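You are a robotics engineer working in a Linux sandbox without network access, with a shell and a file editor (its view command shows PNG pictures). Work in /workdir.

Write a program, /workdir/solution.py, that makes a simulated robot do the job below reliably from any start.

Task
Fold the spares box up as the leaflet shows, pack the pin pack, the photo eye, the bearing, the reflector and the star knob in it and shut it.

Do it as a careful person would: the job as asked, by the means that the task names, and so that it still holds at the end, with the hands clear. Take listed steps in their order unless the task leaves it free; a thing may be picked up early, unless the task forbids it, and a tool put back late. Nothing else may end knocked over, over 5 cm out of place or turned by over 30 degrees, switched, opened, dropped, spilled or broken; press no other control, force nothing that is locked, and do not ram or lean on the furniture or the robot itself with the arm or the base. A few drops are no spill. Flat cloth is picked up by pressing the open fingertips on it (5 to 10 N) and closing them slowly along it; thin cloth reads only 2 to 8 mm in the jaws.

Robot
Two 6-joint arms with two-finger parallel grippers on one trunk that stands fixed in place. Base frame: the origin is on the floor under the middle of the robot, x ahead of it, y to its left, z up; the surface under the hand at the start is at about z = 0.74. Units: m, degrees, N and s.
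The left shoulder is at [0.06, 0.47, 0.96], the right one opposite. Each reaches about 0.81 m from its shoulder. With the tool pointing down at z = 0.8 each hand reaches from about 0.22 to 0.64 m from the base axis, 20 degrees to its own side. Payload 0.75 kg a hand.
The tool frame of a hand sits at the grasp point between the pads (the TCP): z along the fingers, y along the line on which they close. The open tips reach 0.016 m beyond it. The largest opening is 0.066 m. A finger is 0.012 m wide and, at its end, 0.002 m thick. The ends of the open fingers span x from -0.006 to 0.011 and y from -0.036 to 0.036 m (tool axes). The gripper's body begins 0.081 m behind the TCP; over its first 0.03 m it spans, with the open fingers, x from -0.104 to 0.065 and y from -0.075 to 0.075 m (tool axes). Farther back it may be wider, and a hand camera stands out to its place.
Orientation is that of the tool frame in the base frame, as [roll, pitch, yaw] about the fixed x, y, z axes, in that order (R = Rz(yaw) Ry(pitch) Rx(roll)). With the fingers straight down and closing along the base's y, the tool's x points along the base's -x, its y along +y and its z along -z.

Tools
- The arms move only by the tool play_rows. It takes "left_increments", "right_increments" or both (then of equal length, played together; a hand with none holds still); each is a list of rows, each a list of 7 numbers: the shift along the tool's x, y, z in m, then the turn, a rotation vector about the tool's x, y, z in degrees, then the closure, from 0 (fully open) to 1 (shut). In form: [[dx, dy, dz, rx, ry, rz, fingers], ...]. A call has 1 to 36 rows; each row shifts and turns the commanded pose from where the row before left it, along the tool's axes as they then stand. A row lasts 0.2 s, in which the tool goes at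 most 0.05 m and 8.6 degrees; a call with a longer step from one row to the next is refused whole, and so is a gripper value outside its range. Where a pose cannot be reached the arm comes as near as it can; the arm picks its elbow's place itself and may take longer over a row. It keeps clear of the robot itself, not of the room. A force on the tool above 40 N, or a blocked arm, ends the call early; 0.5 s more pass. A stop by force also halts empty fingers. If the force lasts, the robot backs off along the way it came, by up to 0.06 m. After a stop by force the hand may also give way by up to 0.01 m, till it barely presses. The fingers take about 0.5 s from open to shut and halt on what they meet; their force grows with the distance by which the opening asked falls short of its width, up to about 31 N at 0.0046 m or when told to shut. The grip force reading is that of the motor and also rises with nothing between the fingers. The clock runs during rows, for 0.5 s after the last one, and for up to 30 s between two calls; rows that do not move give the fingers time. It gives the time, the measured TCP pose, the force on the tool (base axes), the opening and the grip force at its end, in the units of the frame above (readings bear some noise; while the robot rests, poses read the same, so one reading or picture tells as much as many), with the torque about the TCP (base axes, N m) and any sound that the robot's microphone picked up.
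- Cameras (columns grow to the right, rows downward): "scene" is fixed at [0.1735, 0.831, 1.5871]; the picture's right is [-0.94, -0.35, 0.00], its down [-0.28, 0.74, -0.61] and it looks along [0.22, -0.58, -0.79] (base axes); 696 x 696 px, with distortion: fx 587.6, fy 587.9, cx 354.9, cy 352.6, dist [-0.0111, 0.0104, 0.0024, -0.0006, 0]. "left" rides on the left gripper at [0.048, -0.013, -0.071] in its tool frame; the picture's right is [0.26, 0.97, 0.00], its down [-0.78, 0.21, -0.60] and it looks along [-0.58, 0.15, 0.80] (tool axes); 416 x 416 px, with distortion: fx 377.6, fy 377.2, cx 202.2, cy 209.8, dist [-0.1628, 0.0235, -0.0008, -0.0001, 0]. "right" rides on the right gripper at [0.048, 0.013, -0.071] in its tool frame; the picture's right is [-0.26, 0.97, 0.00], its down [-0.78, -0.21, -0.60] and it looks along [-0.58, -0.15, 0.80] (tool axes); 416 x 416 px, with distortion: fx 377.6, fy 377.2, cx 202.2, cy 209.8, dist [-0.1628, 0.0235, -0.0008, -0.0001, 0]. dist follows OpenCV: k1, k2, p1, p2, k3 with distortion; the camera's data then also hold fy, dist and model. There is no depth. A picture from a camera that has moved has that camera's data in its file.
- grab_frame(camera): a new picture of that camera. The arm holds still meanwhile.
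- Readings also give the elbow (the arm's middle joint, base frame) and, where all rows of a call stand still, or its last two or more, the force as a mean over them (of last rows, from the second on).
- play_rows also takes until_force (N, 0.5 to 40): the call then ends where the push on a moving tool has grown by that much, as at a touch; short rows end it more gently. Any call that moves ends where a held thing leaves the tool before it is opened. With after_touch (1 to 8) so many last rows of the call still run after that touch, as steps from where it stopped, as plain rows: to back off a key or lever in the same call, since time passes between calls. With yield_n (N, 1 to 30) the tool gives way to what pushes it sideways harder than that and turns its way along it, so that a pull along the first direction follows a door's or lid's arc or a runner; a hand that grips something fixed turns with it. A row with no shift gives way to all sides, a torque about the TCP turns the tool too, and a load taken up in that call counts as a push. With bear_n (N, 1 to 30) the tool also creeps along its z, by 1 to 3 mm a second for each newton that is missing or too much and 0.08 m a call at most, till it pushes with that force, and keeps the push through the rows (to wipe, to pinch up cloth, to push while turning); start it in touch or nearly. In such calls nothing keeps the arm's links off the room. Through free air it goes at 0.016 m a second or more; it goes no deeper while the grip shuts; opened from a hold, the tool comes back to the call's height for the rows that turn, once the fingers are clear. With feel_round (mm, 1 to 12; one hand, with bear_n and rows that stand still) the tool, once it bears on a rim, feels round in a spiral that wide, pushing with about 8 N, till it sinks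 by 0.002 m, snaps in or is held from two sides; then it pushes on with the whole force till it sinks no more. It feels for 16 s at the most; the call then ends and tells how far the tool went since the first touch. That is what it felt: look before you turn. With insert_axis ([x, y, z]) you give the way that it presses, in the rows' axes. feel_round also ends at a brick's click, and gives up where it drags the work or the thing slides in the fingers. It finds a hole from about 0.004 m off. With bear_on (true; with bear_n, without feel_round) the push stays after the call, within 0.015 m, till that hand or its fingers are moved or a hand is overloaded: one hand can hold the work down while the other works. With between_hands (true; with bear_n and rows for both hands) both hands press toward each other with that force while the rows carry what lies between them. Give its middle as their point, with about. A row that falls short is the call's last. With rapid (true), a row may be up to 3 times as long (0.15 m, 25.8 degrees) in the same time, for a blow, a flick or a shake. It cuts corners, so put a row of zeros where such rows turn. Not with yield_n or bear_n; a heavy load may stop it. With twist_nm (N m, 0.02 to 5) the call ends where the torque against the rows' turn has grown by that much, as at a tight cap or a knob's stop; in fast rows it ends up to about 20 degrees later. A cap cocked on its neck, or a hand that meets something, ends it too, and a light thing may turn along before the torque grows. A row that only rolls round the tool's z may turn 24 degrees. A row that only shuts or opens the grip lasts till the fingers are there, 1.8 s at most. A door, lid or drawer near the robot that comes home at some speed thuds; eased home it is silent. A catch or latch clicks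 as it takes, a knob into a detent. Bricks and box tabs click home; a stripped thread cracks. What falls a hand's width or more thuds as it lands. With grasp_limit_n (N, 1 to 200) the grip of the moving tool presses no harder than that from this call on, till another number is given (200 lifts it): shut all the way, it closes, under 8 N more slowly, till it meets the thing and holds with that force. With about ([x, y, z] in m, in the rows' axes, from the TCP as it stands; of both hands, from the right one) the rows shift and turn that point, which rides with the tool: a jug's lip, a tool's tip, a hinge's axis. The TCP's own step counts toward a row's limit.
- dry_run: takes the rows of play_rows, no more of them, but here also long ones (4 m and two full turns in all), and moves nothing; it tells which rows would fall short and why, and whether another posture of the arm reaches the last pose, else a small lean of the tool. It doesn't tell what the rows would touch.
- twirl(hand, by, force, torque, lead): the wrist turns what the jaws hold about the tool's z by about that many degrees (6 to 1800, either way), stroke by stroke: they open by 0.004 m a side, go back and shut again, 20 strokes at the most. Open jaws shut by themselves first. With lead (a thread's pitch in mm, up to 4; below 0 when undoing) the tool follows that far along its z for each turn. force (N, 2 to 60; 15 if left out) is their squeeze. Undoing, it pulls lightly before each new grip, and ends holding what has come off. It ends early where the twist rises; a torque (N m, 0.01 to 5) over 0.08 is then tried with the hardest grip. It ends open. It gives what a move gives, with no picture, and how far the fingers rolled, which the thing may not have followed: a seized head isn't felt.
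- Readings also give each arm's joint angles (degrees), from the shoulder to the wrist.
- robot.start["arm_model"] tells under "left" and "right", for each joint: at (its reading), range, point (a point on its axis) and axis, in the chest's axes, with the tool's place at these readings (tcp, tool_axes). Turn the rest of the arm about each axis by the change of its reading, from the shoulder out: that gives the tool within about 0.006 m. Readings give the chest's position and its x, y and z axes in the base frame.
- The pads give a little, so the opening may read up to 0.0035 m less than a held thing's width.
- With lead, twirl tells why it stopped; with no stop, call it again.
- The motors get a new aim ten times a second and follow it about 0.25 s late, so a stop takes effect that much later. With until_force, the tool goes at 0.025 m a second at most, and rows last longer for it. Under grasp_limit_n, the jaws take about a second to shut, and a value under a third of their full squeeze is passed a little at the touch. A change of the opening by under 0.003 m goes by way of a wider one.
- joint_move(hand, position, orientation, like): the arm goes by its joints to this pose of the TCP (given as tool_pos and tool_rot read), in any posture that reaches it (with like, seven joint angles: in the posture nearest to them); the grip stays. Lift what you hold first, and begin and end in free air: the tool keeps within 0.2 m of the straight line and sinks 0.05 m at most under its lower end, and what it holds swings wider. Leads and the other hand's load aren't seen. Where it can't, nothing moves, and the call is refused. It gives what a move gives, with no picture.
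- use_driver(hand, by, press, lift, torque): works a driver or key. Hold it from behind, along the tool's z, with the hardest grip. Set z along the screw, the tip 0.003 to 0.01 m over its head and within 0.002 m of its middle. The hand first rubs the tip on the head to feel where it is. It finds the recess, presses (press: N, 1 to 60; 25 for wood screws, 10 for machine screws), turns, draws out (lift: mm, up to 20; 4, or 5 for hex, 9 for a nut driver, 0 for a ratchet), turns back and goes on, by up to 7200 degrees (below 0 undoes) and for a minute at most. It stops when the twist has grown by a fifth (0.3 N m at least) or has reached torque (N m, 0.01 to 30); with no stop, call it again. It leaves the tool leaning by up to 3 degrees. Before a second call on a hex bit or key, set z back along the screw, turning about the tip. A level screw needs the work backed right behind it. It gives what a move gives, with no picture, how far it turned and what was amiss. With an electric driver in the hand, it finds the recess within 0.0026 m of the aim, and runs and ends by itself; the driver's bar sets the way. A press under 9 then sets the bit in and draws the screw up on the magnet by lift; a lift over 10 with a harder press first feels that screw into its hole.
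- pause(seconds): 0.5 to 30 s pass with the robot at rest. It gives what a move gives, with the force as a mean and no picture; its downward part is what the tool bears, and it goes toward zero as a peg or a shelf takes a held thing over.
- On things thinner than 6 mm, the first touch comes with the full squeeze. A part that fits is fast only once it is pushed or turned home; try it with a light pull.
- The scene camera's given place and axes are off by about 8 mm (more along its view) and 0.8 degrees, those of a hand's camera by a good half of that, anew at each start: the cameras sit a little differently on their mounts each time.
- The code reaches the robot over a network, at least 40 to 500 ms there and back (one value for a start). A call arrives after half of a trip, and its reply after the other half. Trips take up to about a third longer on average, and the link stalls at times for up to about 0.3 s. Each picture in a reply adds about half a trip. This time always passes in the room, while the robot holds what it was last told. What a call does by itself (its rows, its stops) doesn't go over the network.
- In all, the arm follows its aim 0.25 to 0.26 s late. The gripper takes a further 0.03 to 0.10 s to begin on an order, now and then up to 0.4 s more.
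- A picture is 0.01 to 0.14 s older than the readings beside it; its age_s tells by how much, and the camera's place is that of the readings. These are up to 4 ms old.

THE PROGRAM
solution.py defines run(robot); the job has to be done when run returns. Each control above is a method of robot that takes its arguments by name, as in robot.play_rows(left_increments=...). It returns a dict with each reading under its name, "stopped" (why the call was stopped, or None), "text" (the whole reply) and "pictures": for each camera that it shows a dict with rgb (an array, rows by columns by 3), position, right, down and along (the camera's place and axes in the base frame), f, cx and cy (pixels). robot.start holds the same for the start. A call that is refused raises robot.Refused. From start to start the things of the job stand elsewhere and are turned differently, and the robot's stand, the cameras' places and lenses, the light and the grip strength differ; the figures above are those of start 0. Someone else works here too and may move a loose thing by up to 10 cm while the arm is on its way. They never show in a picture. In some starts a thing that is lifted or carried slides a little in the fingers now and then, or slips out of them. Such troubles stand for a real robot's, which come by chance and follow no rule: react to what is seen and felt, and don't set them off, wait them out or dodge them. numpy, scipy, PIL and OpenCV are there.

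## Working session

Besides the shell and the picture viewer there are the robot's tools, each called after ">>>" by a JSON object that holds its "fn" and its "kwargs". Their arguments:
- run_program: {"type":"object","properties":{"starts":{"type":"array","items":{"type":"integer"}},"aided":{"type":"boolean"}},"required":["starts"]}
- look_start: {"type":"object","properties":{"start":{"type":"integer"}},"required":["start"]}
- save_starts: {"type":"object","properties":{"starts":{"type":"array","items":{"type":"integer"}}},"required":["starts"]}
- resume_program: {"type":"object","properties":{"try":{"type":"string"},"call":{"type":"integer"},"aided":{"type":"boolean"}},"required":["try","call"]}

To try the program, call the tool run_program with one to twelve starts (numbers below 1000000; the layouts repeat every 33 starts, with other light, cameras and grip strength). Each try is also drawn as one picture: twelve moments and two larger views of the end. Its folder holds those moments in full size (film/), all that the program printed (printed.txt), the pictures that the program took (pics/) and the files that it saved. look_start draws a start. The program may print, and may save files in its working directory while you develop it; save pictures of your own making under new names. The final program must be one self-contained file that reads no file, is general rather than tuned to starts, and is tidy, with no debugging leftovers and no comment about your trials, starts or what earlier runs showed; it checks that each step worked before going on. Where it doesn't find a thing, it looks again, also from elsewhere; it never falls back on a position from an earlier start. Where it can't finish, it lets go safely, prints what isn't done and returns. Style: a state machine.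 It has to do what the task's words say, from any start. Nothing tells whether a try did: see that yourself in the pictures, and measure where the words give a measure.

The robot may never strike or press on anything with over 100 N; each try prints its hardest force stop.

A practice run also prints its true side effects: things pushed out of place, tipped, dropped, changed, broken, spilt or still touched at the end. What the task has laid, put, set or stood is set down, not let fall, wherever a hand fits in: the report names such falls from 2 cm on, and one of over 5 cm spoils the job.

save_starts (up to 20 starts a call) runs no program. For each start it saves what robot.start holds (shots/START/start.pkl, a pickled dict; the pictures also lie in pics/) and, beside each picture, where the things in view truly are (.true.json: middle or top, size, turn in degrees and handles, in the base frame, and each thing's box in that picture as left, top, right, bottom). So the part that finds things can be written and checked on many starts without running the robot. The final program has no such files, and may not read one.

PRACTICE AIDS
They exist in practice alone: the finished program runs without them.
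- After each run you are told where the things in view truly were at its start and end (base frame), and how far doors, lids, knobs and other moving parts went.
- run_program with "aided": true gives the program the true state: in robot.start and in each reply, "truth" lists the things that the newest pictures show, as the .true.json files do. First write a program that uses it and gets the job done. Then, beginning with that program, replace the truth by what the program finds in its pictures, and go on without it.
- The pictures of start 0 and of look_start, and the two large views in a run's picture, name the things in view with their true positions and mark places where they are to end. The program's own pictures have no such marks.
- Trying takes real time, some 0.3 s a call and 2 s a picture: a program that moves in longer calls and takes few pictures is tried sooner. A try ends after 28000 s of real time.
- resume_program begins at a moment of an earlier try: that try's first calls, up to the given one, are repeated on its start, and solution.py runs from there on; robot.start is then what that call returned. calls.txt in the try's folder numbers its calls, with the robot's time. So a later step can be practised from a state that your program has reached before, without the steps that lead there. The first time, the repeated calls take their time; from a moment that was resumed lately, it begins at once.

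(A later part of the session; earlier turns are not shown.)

```bash
cd /workdir; grep -l -i "click" runs/0[0-6]*/printed.txt | head -40 | tr '\n' ' '; echo; sed -n 87,136p dev/prim.py; for i in 15 16 17 18 19; do echo "-- e$i"; cat dev/e$i.py; done
```

```text
runs/052_start31/printed.txt 
def press_at(g,h,x,y,R,P=15,z=3):
    b=g.belief.box; p=b.at(x,y,z); R=b.R@R
    g.travel(h,p+50*Z,R,0); g.move(**{h:[to(p+4*Z)]},stride=12); g.move(**{h:[to(p),to(push=-P*Z)]},stride=4)
def let_go(g,h):
    a=g.arm[h]; g.move(**{h:[to(push=0),to(a.p+80*Z)]},free=True)
def ear(g,h,end,s,rho=36,z=20,last=168):
    a=g.arm[h]; mark='+' if s>0 else '-'; name=f"{'back' if end>0 else 'front'} ear{mark}"
    def pose(e,side,pitch,up=0):
        R,t=g.belief.box.but({'side'+mark:side,name:e}).frames()[name]
        tz=-s*X; tx=end*s*Y
        return t+R@vec(s*(86.5+z+up),end*(76+rho),0),R@np.c_[tx,np.cross(tz,tx),tz]@rot(pitch*Y)
    es=np.linspace(g.robot.fold[name],last,22); side=88
    pitch=max(range(-20,21,5),key=lambda k:min(12,min(room(h,*pose(e,side,k,u)) for e in es for u in (0,)))-abs(k)/10)
    now=lambda up: pose(g.robot.fold[name],g.robot.fold['side'+mark],pitch,up)
    g.travel(h,*now(45),30); look(g,h)
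    g.move(**{h:[to(*now(30)),to(*now(0))]},stride=10,free=True); g.move(**{h:[to(gap=0),to(),to()]},grasp_limit_n=200)
    path=[to(*pose(e,side,pitch)) for e in es]
    g.move(**{h:path[:11]},turn=8); tell(g,name+f' half pitch {pitch}',h,[h])
    g.move(**{h:path[11:]},turn=8); tell(g,name+' full',h,[h])
    g.move(**{h:[to(*pose(e,side,pitch)) for e in np.linspace(last,92,10)]+[to(gap=24),to(),to(),to(*pose(92,side,pitch,45))]},turn=8,stride=12,free=True); tell(g,'released',h)
HB=[((-12,12),(-30,30),(-97,-40)),((-8,10),(-20,20),(-40,0)),((-25,25),(-75,75),(-135,-97)),((-104,-25),(-27,27),(-150,-100)),((25,65),(-32,32),(-110,-73)),((-35,35),(-35,35),(-230,-135))]
HP=np.concatenate([np.stack(np.meshgrid(*[np.linspace(a,b,int((b-a)/15)+2) for a,b in box]),-1).reshape(-1,3) for box in HB])
def apart(a,b):
    q=(a[0]+HP@a[1].T-b[0])@b[1]
    return min(np.linalg.norm(np.maximum(0,np.maximum(np.array(box)[:,0]-q,q-np.array(box)[:,1])),axis=1).min() for box in HB)
def lowest(a): return (a[0]+HP[HP[:,2]<-60]@a[1].T)[:,2].min()
def front_path(b,x=0):
    def W(y,z,lean,gap): 
        return to(b.at(x,y-gap/2*cos(lean),z-gap/2*sin(lean)),b.R@tool(0,lean,90),gap)
    rise=[W(-79-r*cos(a),1.5+r*sin(a),l,0) for r,a,l in ((104,1,36),(90,1,36),(85,7,36),(80,14,38),(77,25,40),(77,37,40),(77,50,37),(77,63,32),(77,76,26),(77,88,20))]
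    over=[]; flat=Box(np.zeros(3),np.eye(3))
    for T in range(20,181,16):
        p=flat.but({'front':90,'top':T/2,'inner':T/2}).on('inner',0,-131-26,-1.5); lean=np.interp(T,[110,170],[20,0])
        over.append(W(p[1],p[2],lean,max(0,(p[1]+np.interp(T,[100,150],[85,81]))/cos(lean))))
    return rise,over
def rise(g):
    h='right'; a=g.arm[h]; rise,over=front_path(g.belief.box)
    g.travel(h,rise[0][0]+40*Z,rise[0][1],0); look(g,h); rise,over=front_path(g.belief.box)
    g.move(right=[to(rise[0][0]+10*Z),rise[0]],stride=8,free=True)
    g.move(right=rise[1:],stride=8,turn=4,grasp_limit_n=200); tell(g,'88',h,[h])
def over(g):
    h='right'; a=g.arm[h]; b=g.belief.box
    def W(y,z,lean,outer,py=0,pz=0):
        gap=max(0,(y-outer)/cos(lean)); return to(b.at(0,y-gap/2*cos(lean),z-gap/2*sin(lean)),b.R@tool(0,lean,90),gap,b.R@vec(0,py,pz))
    for tag,ws in (('a',[W(-90,60,20,-90),W(-78,58,20,-78,5)]),('b',[W(-67,55,20,-88,6,-7)]),('c',[W(-64,48,15,-88,2,-12)]),('c2',[W(-61,42,10,-88,0,-14)]),('d',[W(-54,36,5,-88,0,-12),W(-47,29,0,-87,0,-9)]),
                   ('e',[W(-48,22,0,-85,0,-7),W(-55,17,0,-83,0,-5)]),('f',[W(-65,14,0,-82),W(-72,13,0,-81),to(gap=0),to(),to()])):
        g.move(right=ws,stride=4,turn=4); tell(g,tag,h,[h])
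    for P in (10,20):
        g.move(right=[to(push=-P*Z),to(),to()]); tell(g,f'pressed {P}',h,[h])
    g.move(right=[to(push=0),to(gap=40),to(),to(),to(a.p+60*Z)],free=True); tell(g,'released',h)
-- e15
def main(g):
    for name in ('wing+','wing-','side-'):
        crease(g,'left',name,last=150 if name[0]=='s' else 172,hold=10)
    rest(g,'left'); check(g,'creased'); calibrate(g,['right'])
    for n,d in (('photo eye',(270,-280)),('pin pack',(480,-290)),('star knob',(400,-310)),('reflector',(620,-280))):
        g.picture('scene'); shift_part(g,'right',n,vec(*d,0))
    rest(g,'right'); carry(g,'left','side-',0,vec(355,10,0),0); check(g,'carried')
-- e16
def main(g):
    calibrate(g,['left'])
    for name in ('side+','side-','flap','wing+','wing-'): crease(g,'left',name,last=150 if name[0]=='s' else 172,hold=10)
    rest(g,'left'); check(g,'creased')
-- e17
def sweep(g,h,name,P=20):
    a=g.arm[h]; c=crease_of(g,h,name,0); inside=59-c.length; c=approach(g,h,name,0,inside,2)
    g.move(**{h:[c.inner(-inside,6,2,66)]}); g.move(**{h:[c.inner(-inside,3,2,66),to(push=-P*Z)]},stride=4)
    out=[]
    for r in list(range(2,-8,-1))+list(range(-6,3)):
        lift=max(0,66*sin(-r)-3)
        g.move(**{h:[c.inner(-inside,3+lift,r,66)]}); p,R=a.pose; u=heading(c.heading)
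        out.append((r,np.degrees(np.arcsin(R[:,2]@u)),p[2],(p-c.origin)@u-(33-inside),np.array(g.readings[h+'_wrist_torque'])@heading(c.heading+90)*10,a.force[2]))
    print(name); print(np.array(out).T)
    g.move(**{h:[to(push=0),c.inner(-inside,70,0,66)]},free=True)
def main(g):
    calibrate(g,['left']); check(g,'cal'); a=g.arm['left']
    def T(tag,rows):
        t=g.readings['time']; g.readings=g.robot.play_rows(left_increments=rows); print(tag,round(g.readings['time']-t,2),round(a.opening,1),end=' | ')
    T('still',[[0,0,0,0,0,0,0]]); T('to50',[[0,0,0,0,0,0,16/66]]); T('49',[[0,0,0,0,0,0,17/66]]); T('48 moving',[[0,0,.001,0,0,0,18/66]]); T('ramp',[[0,0,-.0002,0,0,0,(19+k)/66] for k in range(5)]); T('ramp still',[[0,0,0,0,0,0,(24+k)/66] for k in range(5)]); T('open',[[0,0,0,0,0,0,0]]); print()
    for name in ('side-','side+','flap'): sweep(g,'left',name)
-- e18
def trial(g,h,name,N,P=21,along=0):
    a=g.arm[h]; c=crease_of(g,h,name,along); r0=-1.7; inside=63.5-c.length; f0=foldof(g,name)
    c=approach(g,h,name,along,inside,r0)
    g.move(**{h:[c.inner(-inside,6,r0,66)]}); g.move(**{h:[c.inner(-inside,3,r0,66),to(push=-P*Z)]},stride=4)
    tq=lambda: np.array(g.readings[h+'_wrist_torque'])@heading(c.heading+90)
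    while tq()>0.1 and r0>-6: r0-=0.7; g.move(**{h:[c.inner(-inside,3,r0,66)]})
    while tq()<0.35 and r0<2: r0+=0.35; g.move(**{h:[c.inner(-inside,3,r0,66)]})
    g.move(**{h:[c.inner(-inside,3,r0,63,52),to(),to()]},grasp_limit_n=N); log=f'{name} N{N} {f0:.1f} r{r0:.1f} o{a.opening:.1f} f{a.squeeze:.0f} tq{tq():.1f}'
    g.robot.tag=name; g.picture(h)
    for d in (1,2,3,4,6,9):
        g.move(**{h:[c.inner(-inside,3,r0+d,63,52)]}); g.picture(h); log+=f' |{foldof(g,name):.1f} {a.opening:.1f} {tq():.1f}'
        if a.opening<55: break
    g.move(**{h:[c.inner(-inside,3,r0+d,66,66),to(),c.inner(-inside,3,0,66,66,0),c.inner(-inside,70,0,66)]},free=True)
    g.picture(h); print(log,f'-> {foldof(g,name):.1f}')
def main(g):
    calibrate(g,['left']); Ns=[8,13,22]; k=0
    for name in ('flap','wing+','side-','side+'):
        for n in range(3):
            trial(g,'left',name,Ns[(k+n)%3])
            if foldof(g,name)>3: break
        k+=1
-- e19
def body(g,h,p,R):
    p0,R0=g.arm[h].aim
    row=[float(v) for v in (*((p-16*R[:,2]-p0+16*R0[:,2])@R0/1000),*rotvec(R0.T@R),0)]
    t=g.robot.r.dry_run(**{h+'_increments':[row]})['text']; return t
def main(g):
    print(body(g,'left',vec(230,200,3),tool(-90))[:600])
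    for yaw,z,lean in ((-90,3,0),(-90,40,0),(-90,3,-15),(0,3,0),(180,3,0),(-45,3,0)):
        out=[]
        for y in (0,150,300,450):
            lo,hi=180,340
            for k in range(6):
                x=(lo+hi)/2
                if 'body' in body(g,'left',vec(x,y,z),tool(yaw,-lean,180)): lo=x
                else: hi=x
            out.append(round(hi))
        print(yaw,z,lean,out)
    calibrate(g,['right'])
    for n,d in (('pin pack',(450,-290)),('photo eye',(280,-280)),('star knob',(360,-300)),('reflector',(540,-290)),('bearing',(600,-220))):
        g.picture('scene')
        if n!='bearing': shift_part(g,'right',n,vec(*d,0))
    rest(g,'right'); check(g,'parked'); carry(g,'left','side+',55,vec(370,10,0),0); rest(g,'left'); tell(g,'end'); check(g,'carried')
```

```bash
cd /workdir; for i in 20 21 22 23 24; do echo "-- e$i"; cat dev/e$i.py; done; for r in 041 042 043 044 045 046; do echo "== $r"; cut -c1-260 runs/${r}_start31/printed.txt | head -24; done
```

```text
-- e20
def main(g):
    look(g,'scene'); press_at(g,'left',0,150,tool(-30),15)
    ear(g,'right',-1,1); ear(g,'right',-1,-1); rest(g,'right'); tell(g,'ears'); check(g,'ears')
-- e21
def main(g):
    let_go(g,'left'); rest(g,'left')
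    for k in range(3):
        if foldof(g,'inner')<7: stroke(g,'right','inner',0)
    rest(g,'right'); look(g,'scene'); press_at(g,'left',0,25,tool(0,35,-90),18); check(g,'lifted'); front(g); rest(g,'right'); let_go(g,'left'); rest(g,'left'); tell(g,'front'); check(g,'front')
-- e22
def main(g):
    h='right'; a=g.arm[h]; b=g.belief.box; rise,over=front_path(b)
    g.travel(h,rise[0][0]+40*Z,rise[0][1],0); look(g,h); b=g.belief.box; rise,over=front_path(b)
    g.move(right=[to(rise[0][0]+10*Z),rise[0]],stride=8,free=True)
    g.move(right=rise[1:],stride=8,turn=4,grasp_limit_n=200); tell(g,'88',h,[h]); check(g,'risen')
    def W(y,z,lean,gap,push=None): return to(b.at(0,y-gap/2*cos(lean),z-gap/2*sin(lean)),b.R@tool(0,lean,90),gap,push)
    flat=Box(np.zeros(3),np.eye(3)); over=[]
    for T in range(20,171,15):
        top=min(T/3,20); r=np.interp(T,[20,80],[26,37])
        p=flat.but({'front':90,'top':top,'inner':T-top}).on('inner',0,-131-r,-1.5); lean=np.interp(T,[80,155],[20,0])
        over.append(W(p[1],p[2],lean,max(0,(p[1]+np.interp(T,[100,150],[86,82]))/cos(lean)),-np.interp(T,[20,80],[0,6])*Z))
    for tag,ws in (('T50',over[:3]),('T95',over[3:6]),('T125',over[6:8]),('T155',over[8:10]),('T170',over[10:])):
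        g.move(right=ws,stride=5,turn=4); tell(g,tag,h,[h])
    g.move(right=[W(-74,15,0,8,0),to(gap=0),to(),to()]); tell(g,'squeezed',h,[h]); check(g,'squeezed')
    g.move(right=[to(push=-10*Z),to(),to()]); tell(g,'pressed',h,[h])
    g.move(right=[to(push=0),to(gap=40),to(),to(),to(a.p+60*Z)],free=True); tell(g,'released',h)
-- e23
def main(g):
    h='right'; a=g.arm[h]; b=g.belief.box
    def W(y,z,lean,outer,py=0,pz=0):
        gap=max(0,(y-outer)/cos(lean)); return to(b.at(0,y-gap/2*cos(lean),z-gap/2*sin(lean)),b.R@tool(0,lean,90),gap,b.R@vec(0,py,pz))
    for tag,ws in (('a',[W(-90,62,20,-90),W(-78,60,20,-78,6)]),('b',[W(-64,57,20,-88,6,-6)]),('c',[W(-56,49,15,-88,3,-10)]),('d',[W(-48,42,10,-88,0,-10),W(-42,35,5,-87,0,-8)]),
                   ('e',[W(-46,27,0,-85,0,-6),W(-55,19,0,-83,0,-4)]),('f',[W(-65,15,0,-82),W(-72,14,0,-81),to(gap=0),to(),to()])):
        g.move(right=ws,stride=4,turn=4); tell(g,tag,h,[h])
    check(g,'squeezed')
    for P in (10,20,28):
        g.move(right=[to(push=-P*Z),to(),to()]); tell(g,f'pressed {P}',h,[h])
    g.move(right=[to(push=0),to(gap=40),to(),to(),to(a.p+60*Z)],free=True); tell(g,'released',h); check(g,'front')
-- e24
def main(g):
    look(g,'scene')
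    for k in range(3):
        if foldof(g,'inner')<7: stroke(g,'right','inner',0)
    rest(g,'right'); look(g,'scene'); press_at(g,'left',0,110,tool(0,25,-90),22); check(g,'lifted')
    shove(g,'right','side-',40); shove(g,'right','side+',-40); check(g,'sides')
    ear(g,'right',-1,1); ear(g,'right',-1,-1); rest(g,'right'); let_go(g,'left'); look(g,'left')
    press_at(g,'left',0,25,tool(0,35,-90),22); check(g,'ears'); rise(g); check(g,'risen'); over(g)
    rest(g,'right'); let_go(g,'left'); rest(g,'left'); tell(g,'front'); check(g,'front')
== 041
left hand would fall short: row 1 (row 1: the arm would meet the robot's body; short by 0.083 m and 18.0 degrees; no clear posture reaches the last pose from here; it does with the tool turned by [0.0, 15.0, 0.0] degrees about the base axes)
-90 3 0 [252, 252, 252, 250]
-90 40 0 [238, 235, 235, 242]
-90 3 -15 [222, 220, 220, 220]
0 3 0 [238, 238, 238, 238]
180 3 0 [182, 182, 232, 280]
-45 3 0 [242, 242, 242, 240]
cal right [284.9  60.6 133.5] True (488, 38) [-0.9  0.3  0.2  1.7 -0.1 -1.7] [-1.1 -3.3  1.4]
cal right [372.7  28.  101.7] True (319, 79) [-0.7  0.2  0.   1.4  0.  -1.2] [-1.1 -3.8  1.7]
cal right [268.7  42.5 101.6] True (403, 81) [-0.6  0.3 -0.3  1.6  0.5 -0.9] [-1.4 -3.3  2.1]
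CHECK parked at call 323
#331 carried: [367, 12, 741] y0 t0 back ear+=-6.6 side+=84.6 wing+=100.3 front ear+=-6.6 side-=78.2
#333 end: [367, 12, 741] y0 t0 front ear+=-6.6 side-=78.2 side+=84.6
CHECK carried at call 334
== 042
Traceback (most recent call last):
  File "solution.py", line 814, in run
    try: main(g)
         ~~~~^^^
  File "solution.py", line 929, in main
    ear(g,'right',-1,1); ear(g,'right',-1,-1); rest(g,'right'); tell(g,'ears'); check(g,'ears')
    ~~~^^^^^^^^^^^^^^^^
  File "solution.py", line 921, in ear
    pts,_=path(); g.travel(h,pts[0][0]+55*Z,pts[0][1],0); look(g,h); pts,last=path()
                  ~~~~~~~~^^^^^^^^^^^^^^^^^^^^^^^^^^^^^^
  File "solution.py", line 674, in travel
    count = int(np.abs(ends[1] - ends[0]).max() / 7) + 1
                       ~~~~~~~~^~~~~~~~~
TypeError: unsupported operand type(s) for -: 'NoneType' and 'float'
== 043
#488 front ear+ 80: [366, 11, 743] y0 t1 front ear+=12.0 wing-=99.0 back ear+=-6.6 side+=115.2 front=-4.6 top=1.3 flap=99.9 inner=2.3 side-=78.2 | r p[ 97.7 -99.9  17.3] o42.0 f0 F[ -4 -14   3]
#490 front ear+ 155: [366, 11, 741] y0 t0 front ear+=1.2 side+=112.7 wing-=99.0 back ear+=-6.6 flap=99.9 side-=78.2 | r p[ 94.7 -52.6  16.1] o26.4 f0 F[ -9 -15   3]
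#492 front ear+ shut: [366, 11, 742] y0 t0 side+=103.8 front ear+=1.2 wing-=99.0 back ear+=-6.6 flap=99.9 side-=78.2 | r p[ 88.1 -48.5  14.7] o0.0 f20 F[14 14 -4]
#494 released: [352, 9, 742] y-5 t0 front ear+=1.2 wing-=98.9 wing+=100.3 side+=85.3 back ear+=-6.6 flap=99.9 side-=78.1
#499 front ear- 80: [365, 13, 743] y-1 t1 front ear-=8.8 wing-=98.9 side-=116.9 back ear+=-6.6 front=-3.5 flap=99.9 inner=1.7 side+=85.2 | r p[-87.1 -86.4  12.1] o45.2 f0 F[ -8 -16   6]
#501 front ear- 155: [369, 16, 742] y0 t0 side-=99.8 wing-=98.9 back ear+=-6.6 flap=99.9 side+=85.1 front ear+=1.2 | r p[-90.3 -45.3  12.4] o29.2 f0 F[ -4 -10   2]
#503 front ear- shut: [369, 16, 742] y0 t0 side-=81.0 wing-=98.9 back ear+=-6.6 flap=99.9 side+=85.1 front ear+=1.2 | r p[-89.1 -45.5  12.6] o0.0 f21 F[ 2  8 -4]
#505 released: [370, 16, 741] y0 t0 front ear-=1.3 wing-=98.9 wing+=100.3 side-=79.0 back ear+=-6.6 flap=99.9 inner=1.1
#507 ears: [370, 15, 742] y0 t0 wing-=98.9 wing+=100.3 back ear+=-6.6 flap=99.9 side-=78.9 side+=85.1
CHECK ears at call 508
== 044
#489 front ear+ half pitch 10: [367, 11, 742] y0 t0 front ear+=71.0 wing-=99.0 side+=84.6 back ear+=-6.6 flap=99.9 side-=78.2 | r p[ 54.9 -86.8  23.8] o2.0 f28 F[2 1 0]
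#491 front ear+ full: [367, 11, 741] y0 t0 front ear+=149.4 side+=79.8 wing-=99.0 back ear+=-6.6 flap=99.9 side-=78.2 | r p[ 72.4 -44.3  22.4] o3.2 f28 F[12 11 -2]
#493 released: [367, 11, 742] y0 t0 front ear+=78.0 wing-=99.0 side+=83.3 back ear+=-6.6 flap=99.9 side-=78.2
#499 front ear- half pitch 0: [367, 11, 742] y0 t0 front ear-=74.9 wing-=98.9 side-=85.4 back ear+=-6.6 flap=99.9 front ear+=78.0 | r p[-55.3 -84.4  25.6] o2.0 f29 F[ -6 -10   7]
#501 front ear- full: [367, 11, 741] y0 t0 front ear-=148.8 side-=84.3 wing-=98.9 wing+=100.3 back ear+=-6.6 flap=99.9 front ear+=78.0 side+=83.3 | r p[-71.1 -46.1  24. ] o3.2 f28 F[ -7 -14  10]
#503 released: [367, 11, 742] y0 t0 front ear-=78.0 wing-=98.9 side-=79.1 back ear+=-6.6 flap=99.9
#505 ears: [367, 11, 742] y0 t0 wing-=98.9 wing+=100.3 back ear+=-6.6 flap=99.9 side-=79.1 side+=83.3
CHECK ears at call 506
== 045
inner -0 r-1.6 o63.2 f15 F20 |27/27 -5.5 f12 F29 -> 3 [368, 12]
inner 3 r-0.8 o62.8 f15 F21 |30/30 -5.3 f11 F30 -> 5 [368, 13]
inner 5 r-1.3 o62.8 f15 F20 |31/32 -6.6 f11 F29 -> 7 [369, 14]
CHECK lifted at call 567
apart 19.24396005780916 lowest 37.374557695157705
#572 enter: [369, 14, 741] y1 t0 inner=5.9 top=-1.3 side+=83.2 side-=79.1 back ear+=-6.7 front ear+=77.7 | r p[  -0.  -173.6    0.6] o0.0 f0 F[-6 -8  4]
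#574 14: [370, 15, 741] y1 t0 inner=17.1 top=7.2 side+=83.2 side-=79.1 back ear+=-6.7 front ear+=77.7 | r p[   2.8 -169.2   15.2] o0.0 f0 F[ -1 -10  -2]
#576 37: [370, 16, 741] y1 t0 inner=33.9 top=14.9 front=11.3 side+=83.2 side-=79.0 front ear+=77.7 front ear-=77.7 back ear+=-6.7 | r p[   4.3 -150.4   46.3] o0.0 f0 F[-2 -7 -4]
#578 88: [370, 16, 741] y1 t0 inner=28.3 top=10.9 front=70.0 front ear+=84.8 front ear-=83.5 side+=79.9 side-=76.1 back ear+=-6.7 | r p[  2.6 -86.9  78.5] o0.0 f0 F[ -6 -10   3]
#580 T52: [370, 16, 741] y1 t0 inner=30.8 top=12.5 front=91.2 front ear+=94.2 front ear-=93.1 side+=79.8 side-=75.8 back ear+=-6.7 | r p[  2.2 -71.6  68.4] o30.4 f0 F[-4 -8  6]
#582 T100: [370, 16, 741] y1 t0 top=22.1 inner=55.4 front=93.0 front ear+=106.6 front ear-=102.3 side+=79.6 side-=76.8 back ear+=-6.7 | r p[  2.  -62.3  50.2] o39.6 f1 F[-4 -7 11]
#584 T148: [370, 16, 741] y1 t0 inner=79.1 top=12.9 front=92.5 front ear+=103.3 front ear-=100.9 side+=79.5 side-=78.7 back ear+=-6.7 | r p[  2.5 -61.2  48.2] o30.4 f18 F[ -9 -13  22]
#586 T180: [370, 16, 741] y1 t0 inner=85.4 top=11.1 front=92.1 front ear+=101.0 front ear-=100.0 side+=80.1 side-=79.9 | r p[  2.5 -62.1  48. ] o29.6 f26 F[ -8 -10  24]
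#588 squeezed: [370, 16, 741] y1 t0 top=8.4 inner=101.8 front=91.2 front ear+=97.1 front ear-=96.1 side+=83.2 side-=82.8 | r p[  3.2 -68.3  46.3] o18.0 f28 F[ -7 -10  27]
  MSG#589 stopped in row 4 (right hand): the force on the tool passed its limit at 42 N (the readings are from after the stop); the commanded pose is now the measured one
#590 pressed: [370, 16, 741] y2 t0 top=10.6 inner=122.0 front=90.5 front ear+=90.5 front ear-=90.4 side+=84.7 side-=84.5 | r p[  2.9 -72.8  45.5] o10.0 f28 F[-2 -1  1]
#592 released: [370, 16, 741] y2 t0 inner=63.9 side+=84.7 side-=79.1 top=8.3 back ear+=-6.7 front=51.9 front ear+=83.2
#597 front: [370, 16, 741] y2 t0 inner=63.9 top=8.3 front ear-=79.0 front=51.9 front ear+=83.2 side-=79.1 side+=84.7
CHECK front at call 598
== 046
#572 88: [370, 16, 741] y1 t0 inner=23.8 top=16.5 front=68.8 front ear+=84.5 front ear-=83.1 side+=79.9 side-=76.2 back ear+=-6.7 | r p[  3.8 -88.   77.3] o0.0 f0 F[-5 -9  3]
CHECK risen at call 573
#575 T50: [370, 16, 741] y1 t0 inner=23.6 top=16.6 front=90.9 front ear+=92.5 front ear-=93.5 side+=79.8 side-=75.8 back ear+=-6.7 | r p[  2.5 -75.8  68. ] o34.4 f0 F[-5 -8  5]
#577 T95: [370, 16, 741] y1 t0 top=38.3 inner=44.1 front=92.8 front ear+=104.9 front ear-=104.7 side+=79.7 side-=79.6 back ear+=-6.7 | r p[  2.7 -67.6  47.1] o48.4 f0 F[-5 -8 12]
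#579 T125: [370, 16, 741] y1 t0 top=36.0 inner=61.5 front=92.0 front ear+=102.7 front ear-=102.7 side+=82.2 side-=82.2 | r p[  3.1 -63.9  44.2] o38.4 f0 F[ -8 -11  21]
#581 T155: [370, 16, 741] y1 t0 top=39.6 inner=108.6 front=88.9 front ear+=89.5 front ear-=89.5 side+=85.4 side-=85.4 back ear+=-6.7 | r p[  2.1 -69.   25.6] o23.2 f3 F[-2 -5 11]
#583 T170: [370, 16, 741] y1 t0 inner=115.2 top=44.7 front=89.4 front ear+=89.5 front ear-=89.5 side+=86.3 side-=86.3 back ear+=-6.7 | r p[  2.1 -71.4  22.4] o17.2 f19 F[ 5  6 11]
#585 squeezed: [370, 16, 741] y1 t0 inner=121.8 top=57.1 front=90.6 front ear+=90.0 front ear-=90.0 side+=87.5 side-=87.5 back ear+=-6.7 | r p[  1.9 -75.3  20. ] o8.0 f22 F[ 7 12 -3]
CHECK squeezed at call 586
#588 pressed: [370, 16, 741] y1 t0 inner=120.2 top=59.1 front=90.6 front ear+=90.0 front ear-=90.0 side+=87.7 side-=87.7 back ear+=-6.7 | r p[  1.9 -75.4  19.7] o8.0 f22 F[ 4  6 15]
#590 released: [370, 15, 741] y1 t0 inner=68.9 top=31.0 front=51.0 front ear-=78.7 front ear+=83.4 side+=85.2 side-=79.1 back ear+=-6.7
```

```bash
cd /workdir; for r in 047 048 049 050 ; do echo "== $r"; cut -c1-250 runs/${r}_start31/printed.txt | sed 's/back ear+=-6.[67] //; s/wing[+-]=[0-9.]* //g; s/flap=99.9 //' | head -40; done; sed -n 137,146p dev/prim.py
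```

```text
== 047
#575 a: [370, 16, 741] y1 t0 inner=17.2 top=11.8 front=87.9 front ear-=89.0 front ear+=89.1 side+=79.8 side-=75.6 | r p[ -1.9 -73.9  66.6] o0.0 f0 F[-4 -9  2]
#577 b: [370, 16, 741] y1 t0 inner=29.8 top=24.3 front=93.0 front ear-=101.3 front ear+=106.6 side+=79.6 side-=75.5 | r p[ -2.5 -69.6  58.5] o25.6 f1 F[-3 -7  8]
#579 c: [370, 16, 741] y1 t0 top=45.7 inner=32.7 front=93.3 front ear-=108.8 front ear+=108.5 side+=79.8 side-=79.7 | r p[ -2.3 -68.2  49.1] o33.2 f2 F[-3 -5 14]
  MSG#580 stopped in row 4 (right hand): the force on the tool passed its limit at 40 N (the readings are from after the stop); the commanded pose is now the measured one
#581 d: [371, 17, 741] y2 t0 top=47.0 inner=36.2 front=93.1 front ear-=109.5 front ear+=109.3 side+=80.9 side-=80.9 | r p[ -1.  -72.8  49.3] o46.0 f0 F[4 4 4]
#583 e: [375, 24, 741] y2 t0 top=44.3 inner=79.7 front=90.8 front ear-=93.6 front ear+=93.6 side-=84.0 side+=84.1 | r p[  5.1 -59.2  37.7] o28.4 f0 F[ 0  1 11]
#585 f: [375, 24, 741] y2 t0 top=41.7 inner=108.8 front=88.9 front ear-=89.5 front ear+=89.5 side-=85.5 side+=85.5 | r p[  4.9 -64.6  35.8] o15.2 f22 F[ 5 10  2]
CHECK squeezed at call 586
#588 pressed 10: [375, 24, 742] y2 t0 top=47.4 inner=123.2 front=90.5 front ear-=89.9 front ear+=89.9 side-=87.1 side+=87.1 | r p[  5.1 -66.5  34.2] o9.2 f28 F[ 0  1 18]
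#590 pressed 20: [375, 24, 742] y2 t0 top=55.4 inner=121.6 front=90.6 front ear-=90.0 front ear+=90.0 side-=87.5 side+=87.5 | r p[  5.1 -66.8  33.1] o8.0 f28 F[ 5  6 27]
#592 pressed 28: [375, 24, 742] y2 t0 top=58.1 inner=120.5 front=90.6 front ear-=90.0 front ear+=90.0 side-=87.6 side+=87.6 | r p[  5.1 -67.1  32.7] o8.0 f28 F[-4 -5 32]
#594 released: [373, 20, 741] y1 t0 inner=69.7 top=30.8 front=51.1 side+=85.2 side-=79.1 front ear-=78.7 front ear+=83.4 back ear+=-6.7
CHECK front at call 595
== 048
  MSG#488 stopped in row 29 (left hand): the held thing left the tool; the commanded pose is now the measured one
side- 78 flat 111 o24/24 f0 F15 -> 81 [400, 14]
Traceback (most recent call last):
  File "solution.py", line 814, in run
    try: main(g)
         ~~~~^^^
  File "solution.py", line 958, in main
    flatten(g,'left','side-',0,last=163); flatten(g,'left','side+',0,last=163)
                                          ~~~~~~~^^^^^^^^^^^^^^^^^^^^^^^^^^^^^
  File "solution.py", line 871, in flatten
    inside=min(63-c.skin(fold)[0],c.length+4); c=pin(g,h,name,along,inside,0,P)
                                                 ~~~^^^^^^^^^^^^^^^^^^^^^^^^^^^
  File "solution.py", line 843, in pin
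    c=approach(g,h,name,along,inside,r0)
  File "solution.py", line 840, in approach
    g.move(**{h:[c.inner(-inside,top+10,roll,66)]},free=True); m=look(g,h)
    ~~~~~~^^^^^^^^^^^^^^^^^^^^^^^^^^^^^^^^^^^^^^^^^^^^^^^^^^^
  File "solution.py", line 655, in move
    self.arm[hand].solve(*step[:2])
    ~~~~~~~~~~~~~~~~~~~~^^^^^^^^^^^
  File "solution.py", line 598, in solve
    raise Trouble(f'the {self.hand} hand cannot reach {p.round()}')
<run_path>.Trouble: the left hand cannot reach [455.  14.  70.]
== 049
inner -0 r-1.6 o63.6 f17 F20 |40/42 -8.7 f7 F31 -> 12 [366, 13]
CHECK lifted at call 503
#508 side- (0, 0): [367, 13, 741] y0 t0 side-=78.9 side+=84.8 front ear+=-6.6 | r p[-47.4 -52.8   3.8] o0.0 f22 F[-4 -8  2]
#510 released: [367, 13, 741] y0 t0 side-=78.9 side+=84.8 flap=99.9
#515 side+ (-10, 0): [366, 13, 741] y0 t0 side+=144.2 front ear+=-15.6 back ear+=-15.7 side-=78.9 | r p[ 60.  -38.   21.7] o0.0 f23 F[ 8  5 16]
#517 released: [365, 13, 741] y0 t0 side+=85.5 back ear+=-8.2 front ear+=-8.2 side-=78.9
CHECK sides at call 518
#524 front ear+ half pitch 10: [365, 14, 741] y0 t0 front ear+=74.8 side+=87.3 back ear+=-8.2 inner=13.0 | r p[ 52.2 -85.3  18.9] o2.0 f28 F[12 13 -3]
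#526 front ear+ full: [364, 14, 741] y-1 t0 front ear+=148.9 side+=80.7 back ear+=-8.2 inner=13.0 | r p[ 69.5 -44.6  20. ] o6.4 f28 F[3 2 0]
#528 released: [365, 14, 741] y0 t0 front ear+=81.2 back ear+=-8.2 side+=85.8 inner=13.0 flap=99.9
#534 front ear- half pitch 0: [365, 14, 741] y0 t0 front ear-=79.3 side-=87.5 back ear+=-8.2 inner=13.0 front ear+=81.2 | r p[-53.2 -82.3  23.7] o2.0 f28 F[-6 -9  4]
#536 front ear- full: [365, 14, 741] y0 t0 front ear-=151.1 side-=83.5 back ear+=-8.2 front ear+=81.2 side+=85.7 | r p[-72.7 -45.   23.2] o4.8 f28 F[3 5 0]
#538 released: [365, 14, 741] y0 t0 front ear-=82.7 back ear+=-8.2 side-=79.1 inner=13.0
CHECK ears at call 545
#550 88: [365, 16, 741] y0 t0 inner=27.2 top=8.0 front=73.7 front ear+=86.6 side+=82.9 side-=78.3 back ear+=-8.1 | r p[  1.7 -85.6  76.2] o0.0 f22 F[-6 -9  2]
CHECK risen at call 551
#553 a: [365, 16, 741] y0 t0 inner=20.3 top=5.0 front=90.7 front ear+=91.4 side+=82.7 side-=77.9 back ear+=-8.1 | r p[ -1.9 -73.6  63.7] o0.0 f22 F[ -6 -12   3]
#555 b: [365, 16, 741] y0 t0 top=23.4 inner=38.3 front=92.9 front ear+=113.8 side+=82.2 side-=77.8 back ear+=-8.1 | r p[ -2.7 -69.2  55.6] o25.2 f0 F[-3 -8  9]
#557 c: [365, 16, 741] y0 t0 top=32.3 inner=46.8 front=93.1 front ear+=115.6 side+=82.1 side-=78.3 back ear+=-8.1 | r p[ -2.8 -68.3  49.8] o32.4 f0 F[-6 -9 16]
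  MSG#558 stopped in row 4 (right hand): the force on the tool passed its limit at 40 N (the readings are from after the stop); the commanded pose is now the measured one
#559 d: [366, 17, 741] y0 t0 top=32.0 inner=53.7 front=92.0 front ear+=103.8 side+=82.0 side-=79.4 back ear+=-8.1 | r p[ -1.1 -72.4  49. ] o45.6 f0 F[5 5 2]
#561 e: [369, 22, 741] y1 t0 top=23.5 inner=86.5 front=90.9 front ear+=93.7 side-=80.9 side+=81.8 back ear+=-8.1 | r p[  2.8 -59.9  42.6] o28.4 f0 F[-1 -1 19]
#563 f: [369, 23, 741] y1 t0 top=18.0 inner=110.8 front=90.0 front ear+=90.3 side-=83.1 side+=83.1 back ear+=-8.1 | r p[  3.4 -64.6  41.2] o16.8 f28 F[1 4 8]
#565 pressed 10: [369, 23, 741] y1 t0 top=20.0 inner=116.3 front=89.5 front ear+=89.5 side-=84.1 side+=84.1 back ear+=-8.1 | r p[  3.9 -65.9  40.4] o14.8 f27 F[-4 -6 23]
#567 pressed 20: [369, 23, 741] y1 t0 top=27.9 inner=119.1 front=89.6 front ear+=89.6 side-=85.4 side+=85.4 back ear+=-8.1 | r p[  3.7 -66.4  38. ] o13.6 f28 F[-7 -8 30]
#569 released: [368, 19, 742] y1 t0 inner=68.4 top=14.4 front=51.3 front ear-=82.8 side+=85.6 side-=79.2 front ear+=83.8 back ear+=-8.1
#574 front: [368, 19, 742] y1 t0 inner=68.4 top=14.4 front=51.2 front ear-=82.7 front ear+=83.7 side-=79.1 side+=85.6
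CHECK front at call 575
== 050
  MSG#504 right joints allow a turn about the tool's z of: [200.0, -150.0]
  MSG#506 right joints allow a turn about the tool's z of: [200.0, -150.0]
[-88.8 -40.2  31.8] [-88.7 -40.1  32.7]
  MSG#507 right joints allow a turn about the tool's z of: [200.0, -140.0]
#508 side- 0: [367, 13, 741] y0 t0 side-=78.9 front ear+=-6.6 side+=84.8 | r p[-14.3 -64.4   1.3] o39.6 f0 F[ -7 -16  14]
  MSG#509 right joints allow a turn about the tool's z of: [200.0, -140.0]
#510 released: [367, 13, 741] y0 t0 side-=78.9 side+=84.8 front ear+=-6.6
  MSG#511 right joints allow a turn about the tool's z of: [220.0, -130.0]
  MSG#513 right joints allow a turn about the tool's z of: [220.0, -120.0]
[ 84.6 -40.4  35.9] [ 85.1 -40.   34.9]
  MSG#514 right joints allow a turn about the tool's z of: [220.0, -130.0]
#515 side+ -10: [363, 13, 741] y-1 t0 side+=145.9 back ear+=-19.1 front ear+=-19.0 side-=78.8 | r p[ 32.4 -35.9  22.1] o39.6 f0 F[ 7  3 24]
  MSG#516 right joints allow a turn about the tool's z of: [220.0, -130.0]
#517 released: [363, 13, 741] y-1 t0 side+=86.2 back ear+=-8.6 front ear+=-8.4 side-=78.8
CHECK sides at call 518
#524 front ear+ half pitch 10: [363, 14, 741] y-1 t0 front ear+=75.0 side+=87.5 back ear+=-8.6 inner=13.0 side-=78.8 | r p[ 54.  -85.1  23.4] o2.0 f28 F[ 2  2 -1]
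#526 front ear+ full: [363, 14, 741] y-1 t0 front ear+=152.6 side+=81.1 back ear+=-8.6 inner=13.0 side-=78.8 | r p[ 74.  -45.3  23.6] o5.6 f28 F[4 2 2]
#528 released: [363, 14, 741] y-1 t0 front ear+=82.7 back ear+=-8.6 side+=86.5 inner=13.0 side-=78.8
#534 front ear- half pitch 0: [363, 14, 741] y-1 t0 front ear-=79.4 side-=87.7 back ear+=-8.6 inner=13.0 front ear+=82.7 side+=86.5 | r p[-52.3 -82.8  22.7] o2.0 f28 F[ -6 -10   3]
#536 front ear- full: [363, 14, 741] y-1 t0 front ear-=151.6 side-=83.0 back ear+=-8.6 front ear+=82.7 side+=86.5 | r p[-72.7 -44.6  22.6] o5.2 f28 F[5 8 1]
#538 released: [363, 14, 741] y-1 t0 front ear-=82.9 back ear+=-8.6 side-=79.1 inner=13.0 front ear+=82.7 side+=86.5
CHECK ears at call 545
#550 88: [363, 15, 741] y-1 t0 inner=28.5 top=8.4 front=72.8 front ear+=86.9 side-=78.4 side+=84.4 back ear+=-8.6 | r p[  1.8 -85.9  76.2] o0.0 f22 F[-6 -9  2]
CHECK risen at call 551
#553 a: [363, 15, 741] y-1 t0 inner=20.6 top=5.1 front=90.7 front ear+=90.8 side-=78.0 side+=84.3 back ear+=-8.6 | r p[ -1.6 -74.   63.4] o0.0 f22 F[ -6 -12   2]
#555 b: [363, 15, 741] y-1 t0 top=27.4 inner=39.4 front=92.4 front ear+=115.4 side-=77.8 side+=83.6 back ear+=-8.6 | r p[ -2.5 -68.6  53.9] o26.4 f1 F[ 0 -7  9]
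#557 c: [363, 15, 741] y-1 t0 top=25.8 inner=62.4 front=92.3 front ear+=112.7 side-=78.9 side+=83.5 back ear+=-8.6 | r p[ -3.  -69.7  46.9] o32.8 f1 F[-3 -7 17]
  MSG#558 stopped in row 4 (right hand): the force on the tool passed its limit at 40 N (the readings are from after the stop); the commanded pose is now the measured one
#559 d: [363, 15, 741] y0 t0 top=29.4 inner=61.2 front=92.2 front ear+=110.4 side-=79.9 side+=83.5 back ear+=-8.6 | r p[ -1.9 -73.3  47. ] o46.0 f0 F[3 6 3]
#561 e: [364, 16, 741] y0 t0 top=20.6 inner=99.2 front=90.7 front ear+=92.2 side-=81.9 side+=83.3 back ear+=-8.6 | r p[  1.7 -63.   36.5] o30.8 f7 F[-2 -3 14]
#563 f: [364, 16, 741] y0 t0 top=22.3 inner=112.4 front=89.3 front ear+=89.5 side-=83.6 side+=83.8 back ear+=-8.6 | r p[  2.1 -67.8  35. ] o21.6 f24 F[1 3 3]
#565 pressed 10: [365, 17, 741] y0 t0 top=29.2 inner=118.7 front=89.6 front ear+=89.6 side-=85.5 side+=85.5 back ear+=-8.6 | r p[  3.  -70.2  33.9] o15.6 f27 F[-7 -9 22]
#567 pressed 20: [365, 17, 741] y0 t0 top=39.6 inner=123.9 front=90.5 front ear+=89.9 side-=86.8 side+=86.8 back ear+=-8.6 | r p[  3.1 -71.4  31.2] o12.0 f17 F[-1 -3 26]
#569 released: [365, 16, 741] y0 t0 inner=70.0 top=21.7 front=51.4 side-=79.2 side+=86.4 front ear+=84.4 back ear+=-8.6 wing-=98.9
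#574 front: [365, 16, 741] y0 t0 top=21.7 inner=70.0 front=51.4 front ear-=82.9 front ear+=84.4 side-=79.1 side+=86.4
CHECK front at call 575
def shove(g,h,name,along,last=165,r=38,N=17):
    a=g.arm[h]; fold=g.robot.fold[name]
    def path(pitch):
        c=Crease(g.belief.box,h,name,along); R=c.axes(0)@rot(pitch*Y)
        def w(f,n=0): return to(c.point(*c.skin(f,r)-(20,0)),R,40,c.force(n*sin(f),-n*cos(f)))
        first=w(fold-22)
        return [to(first[0]+40*Z,R,40),first]+[w(f,np.interp(f,[fold,fold+60],[0,N])) for f in np.linspace(fold-12,last,12)]+[w(f,n) for f,n in ((140,8),(115,2))]+[to(w(100)[0]+40*Z,push=0)]
    best=max(range(-30,31,10),key=lambda o:min(10,min(room(h,*w[:2]) if w[1] is not None else 99 for w in path(o)))-abs(o)/10)
    g.travel(h,*path(best)[0][:3]); look(g,h); ws=path(best)
    g.move(**{h:ws[:2]},stride=12,free=True); print(g.belief.box.local(a.p),g.belief.box.local(ws[1][0])); g.move(**{h:ws[2:-3]},stride=6,grasp_limit_n=200); tell(g,f'{name} {best}',h,[h]); g.move(**{h:ws[-3:]},stride=12,free=True); tell(g,'released',h)
```

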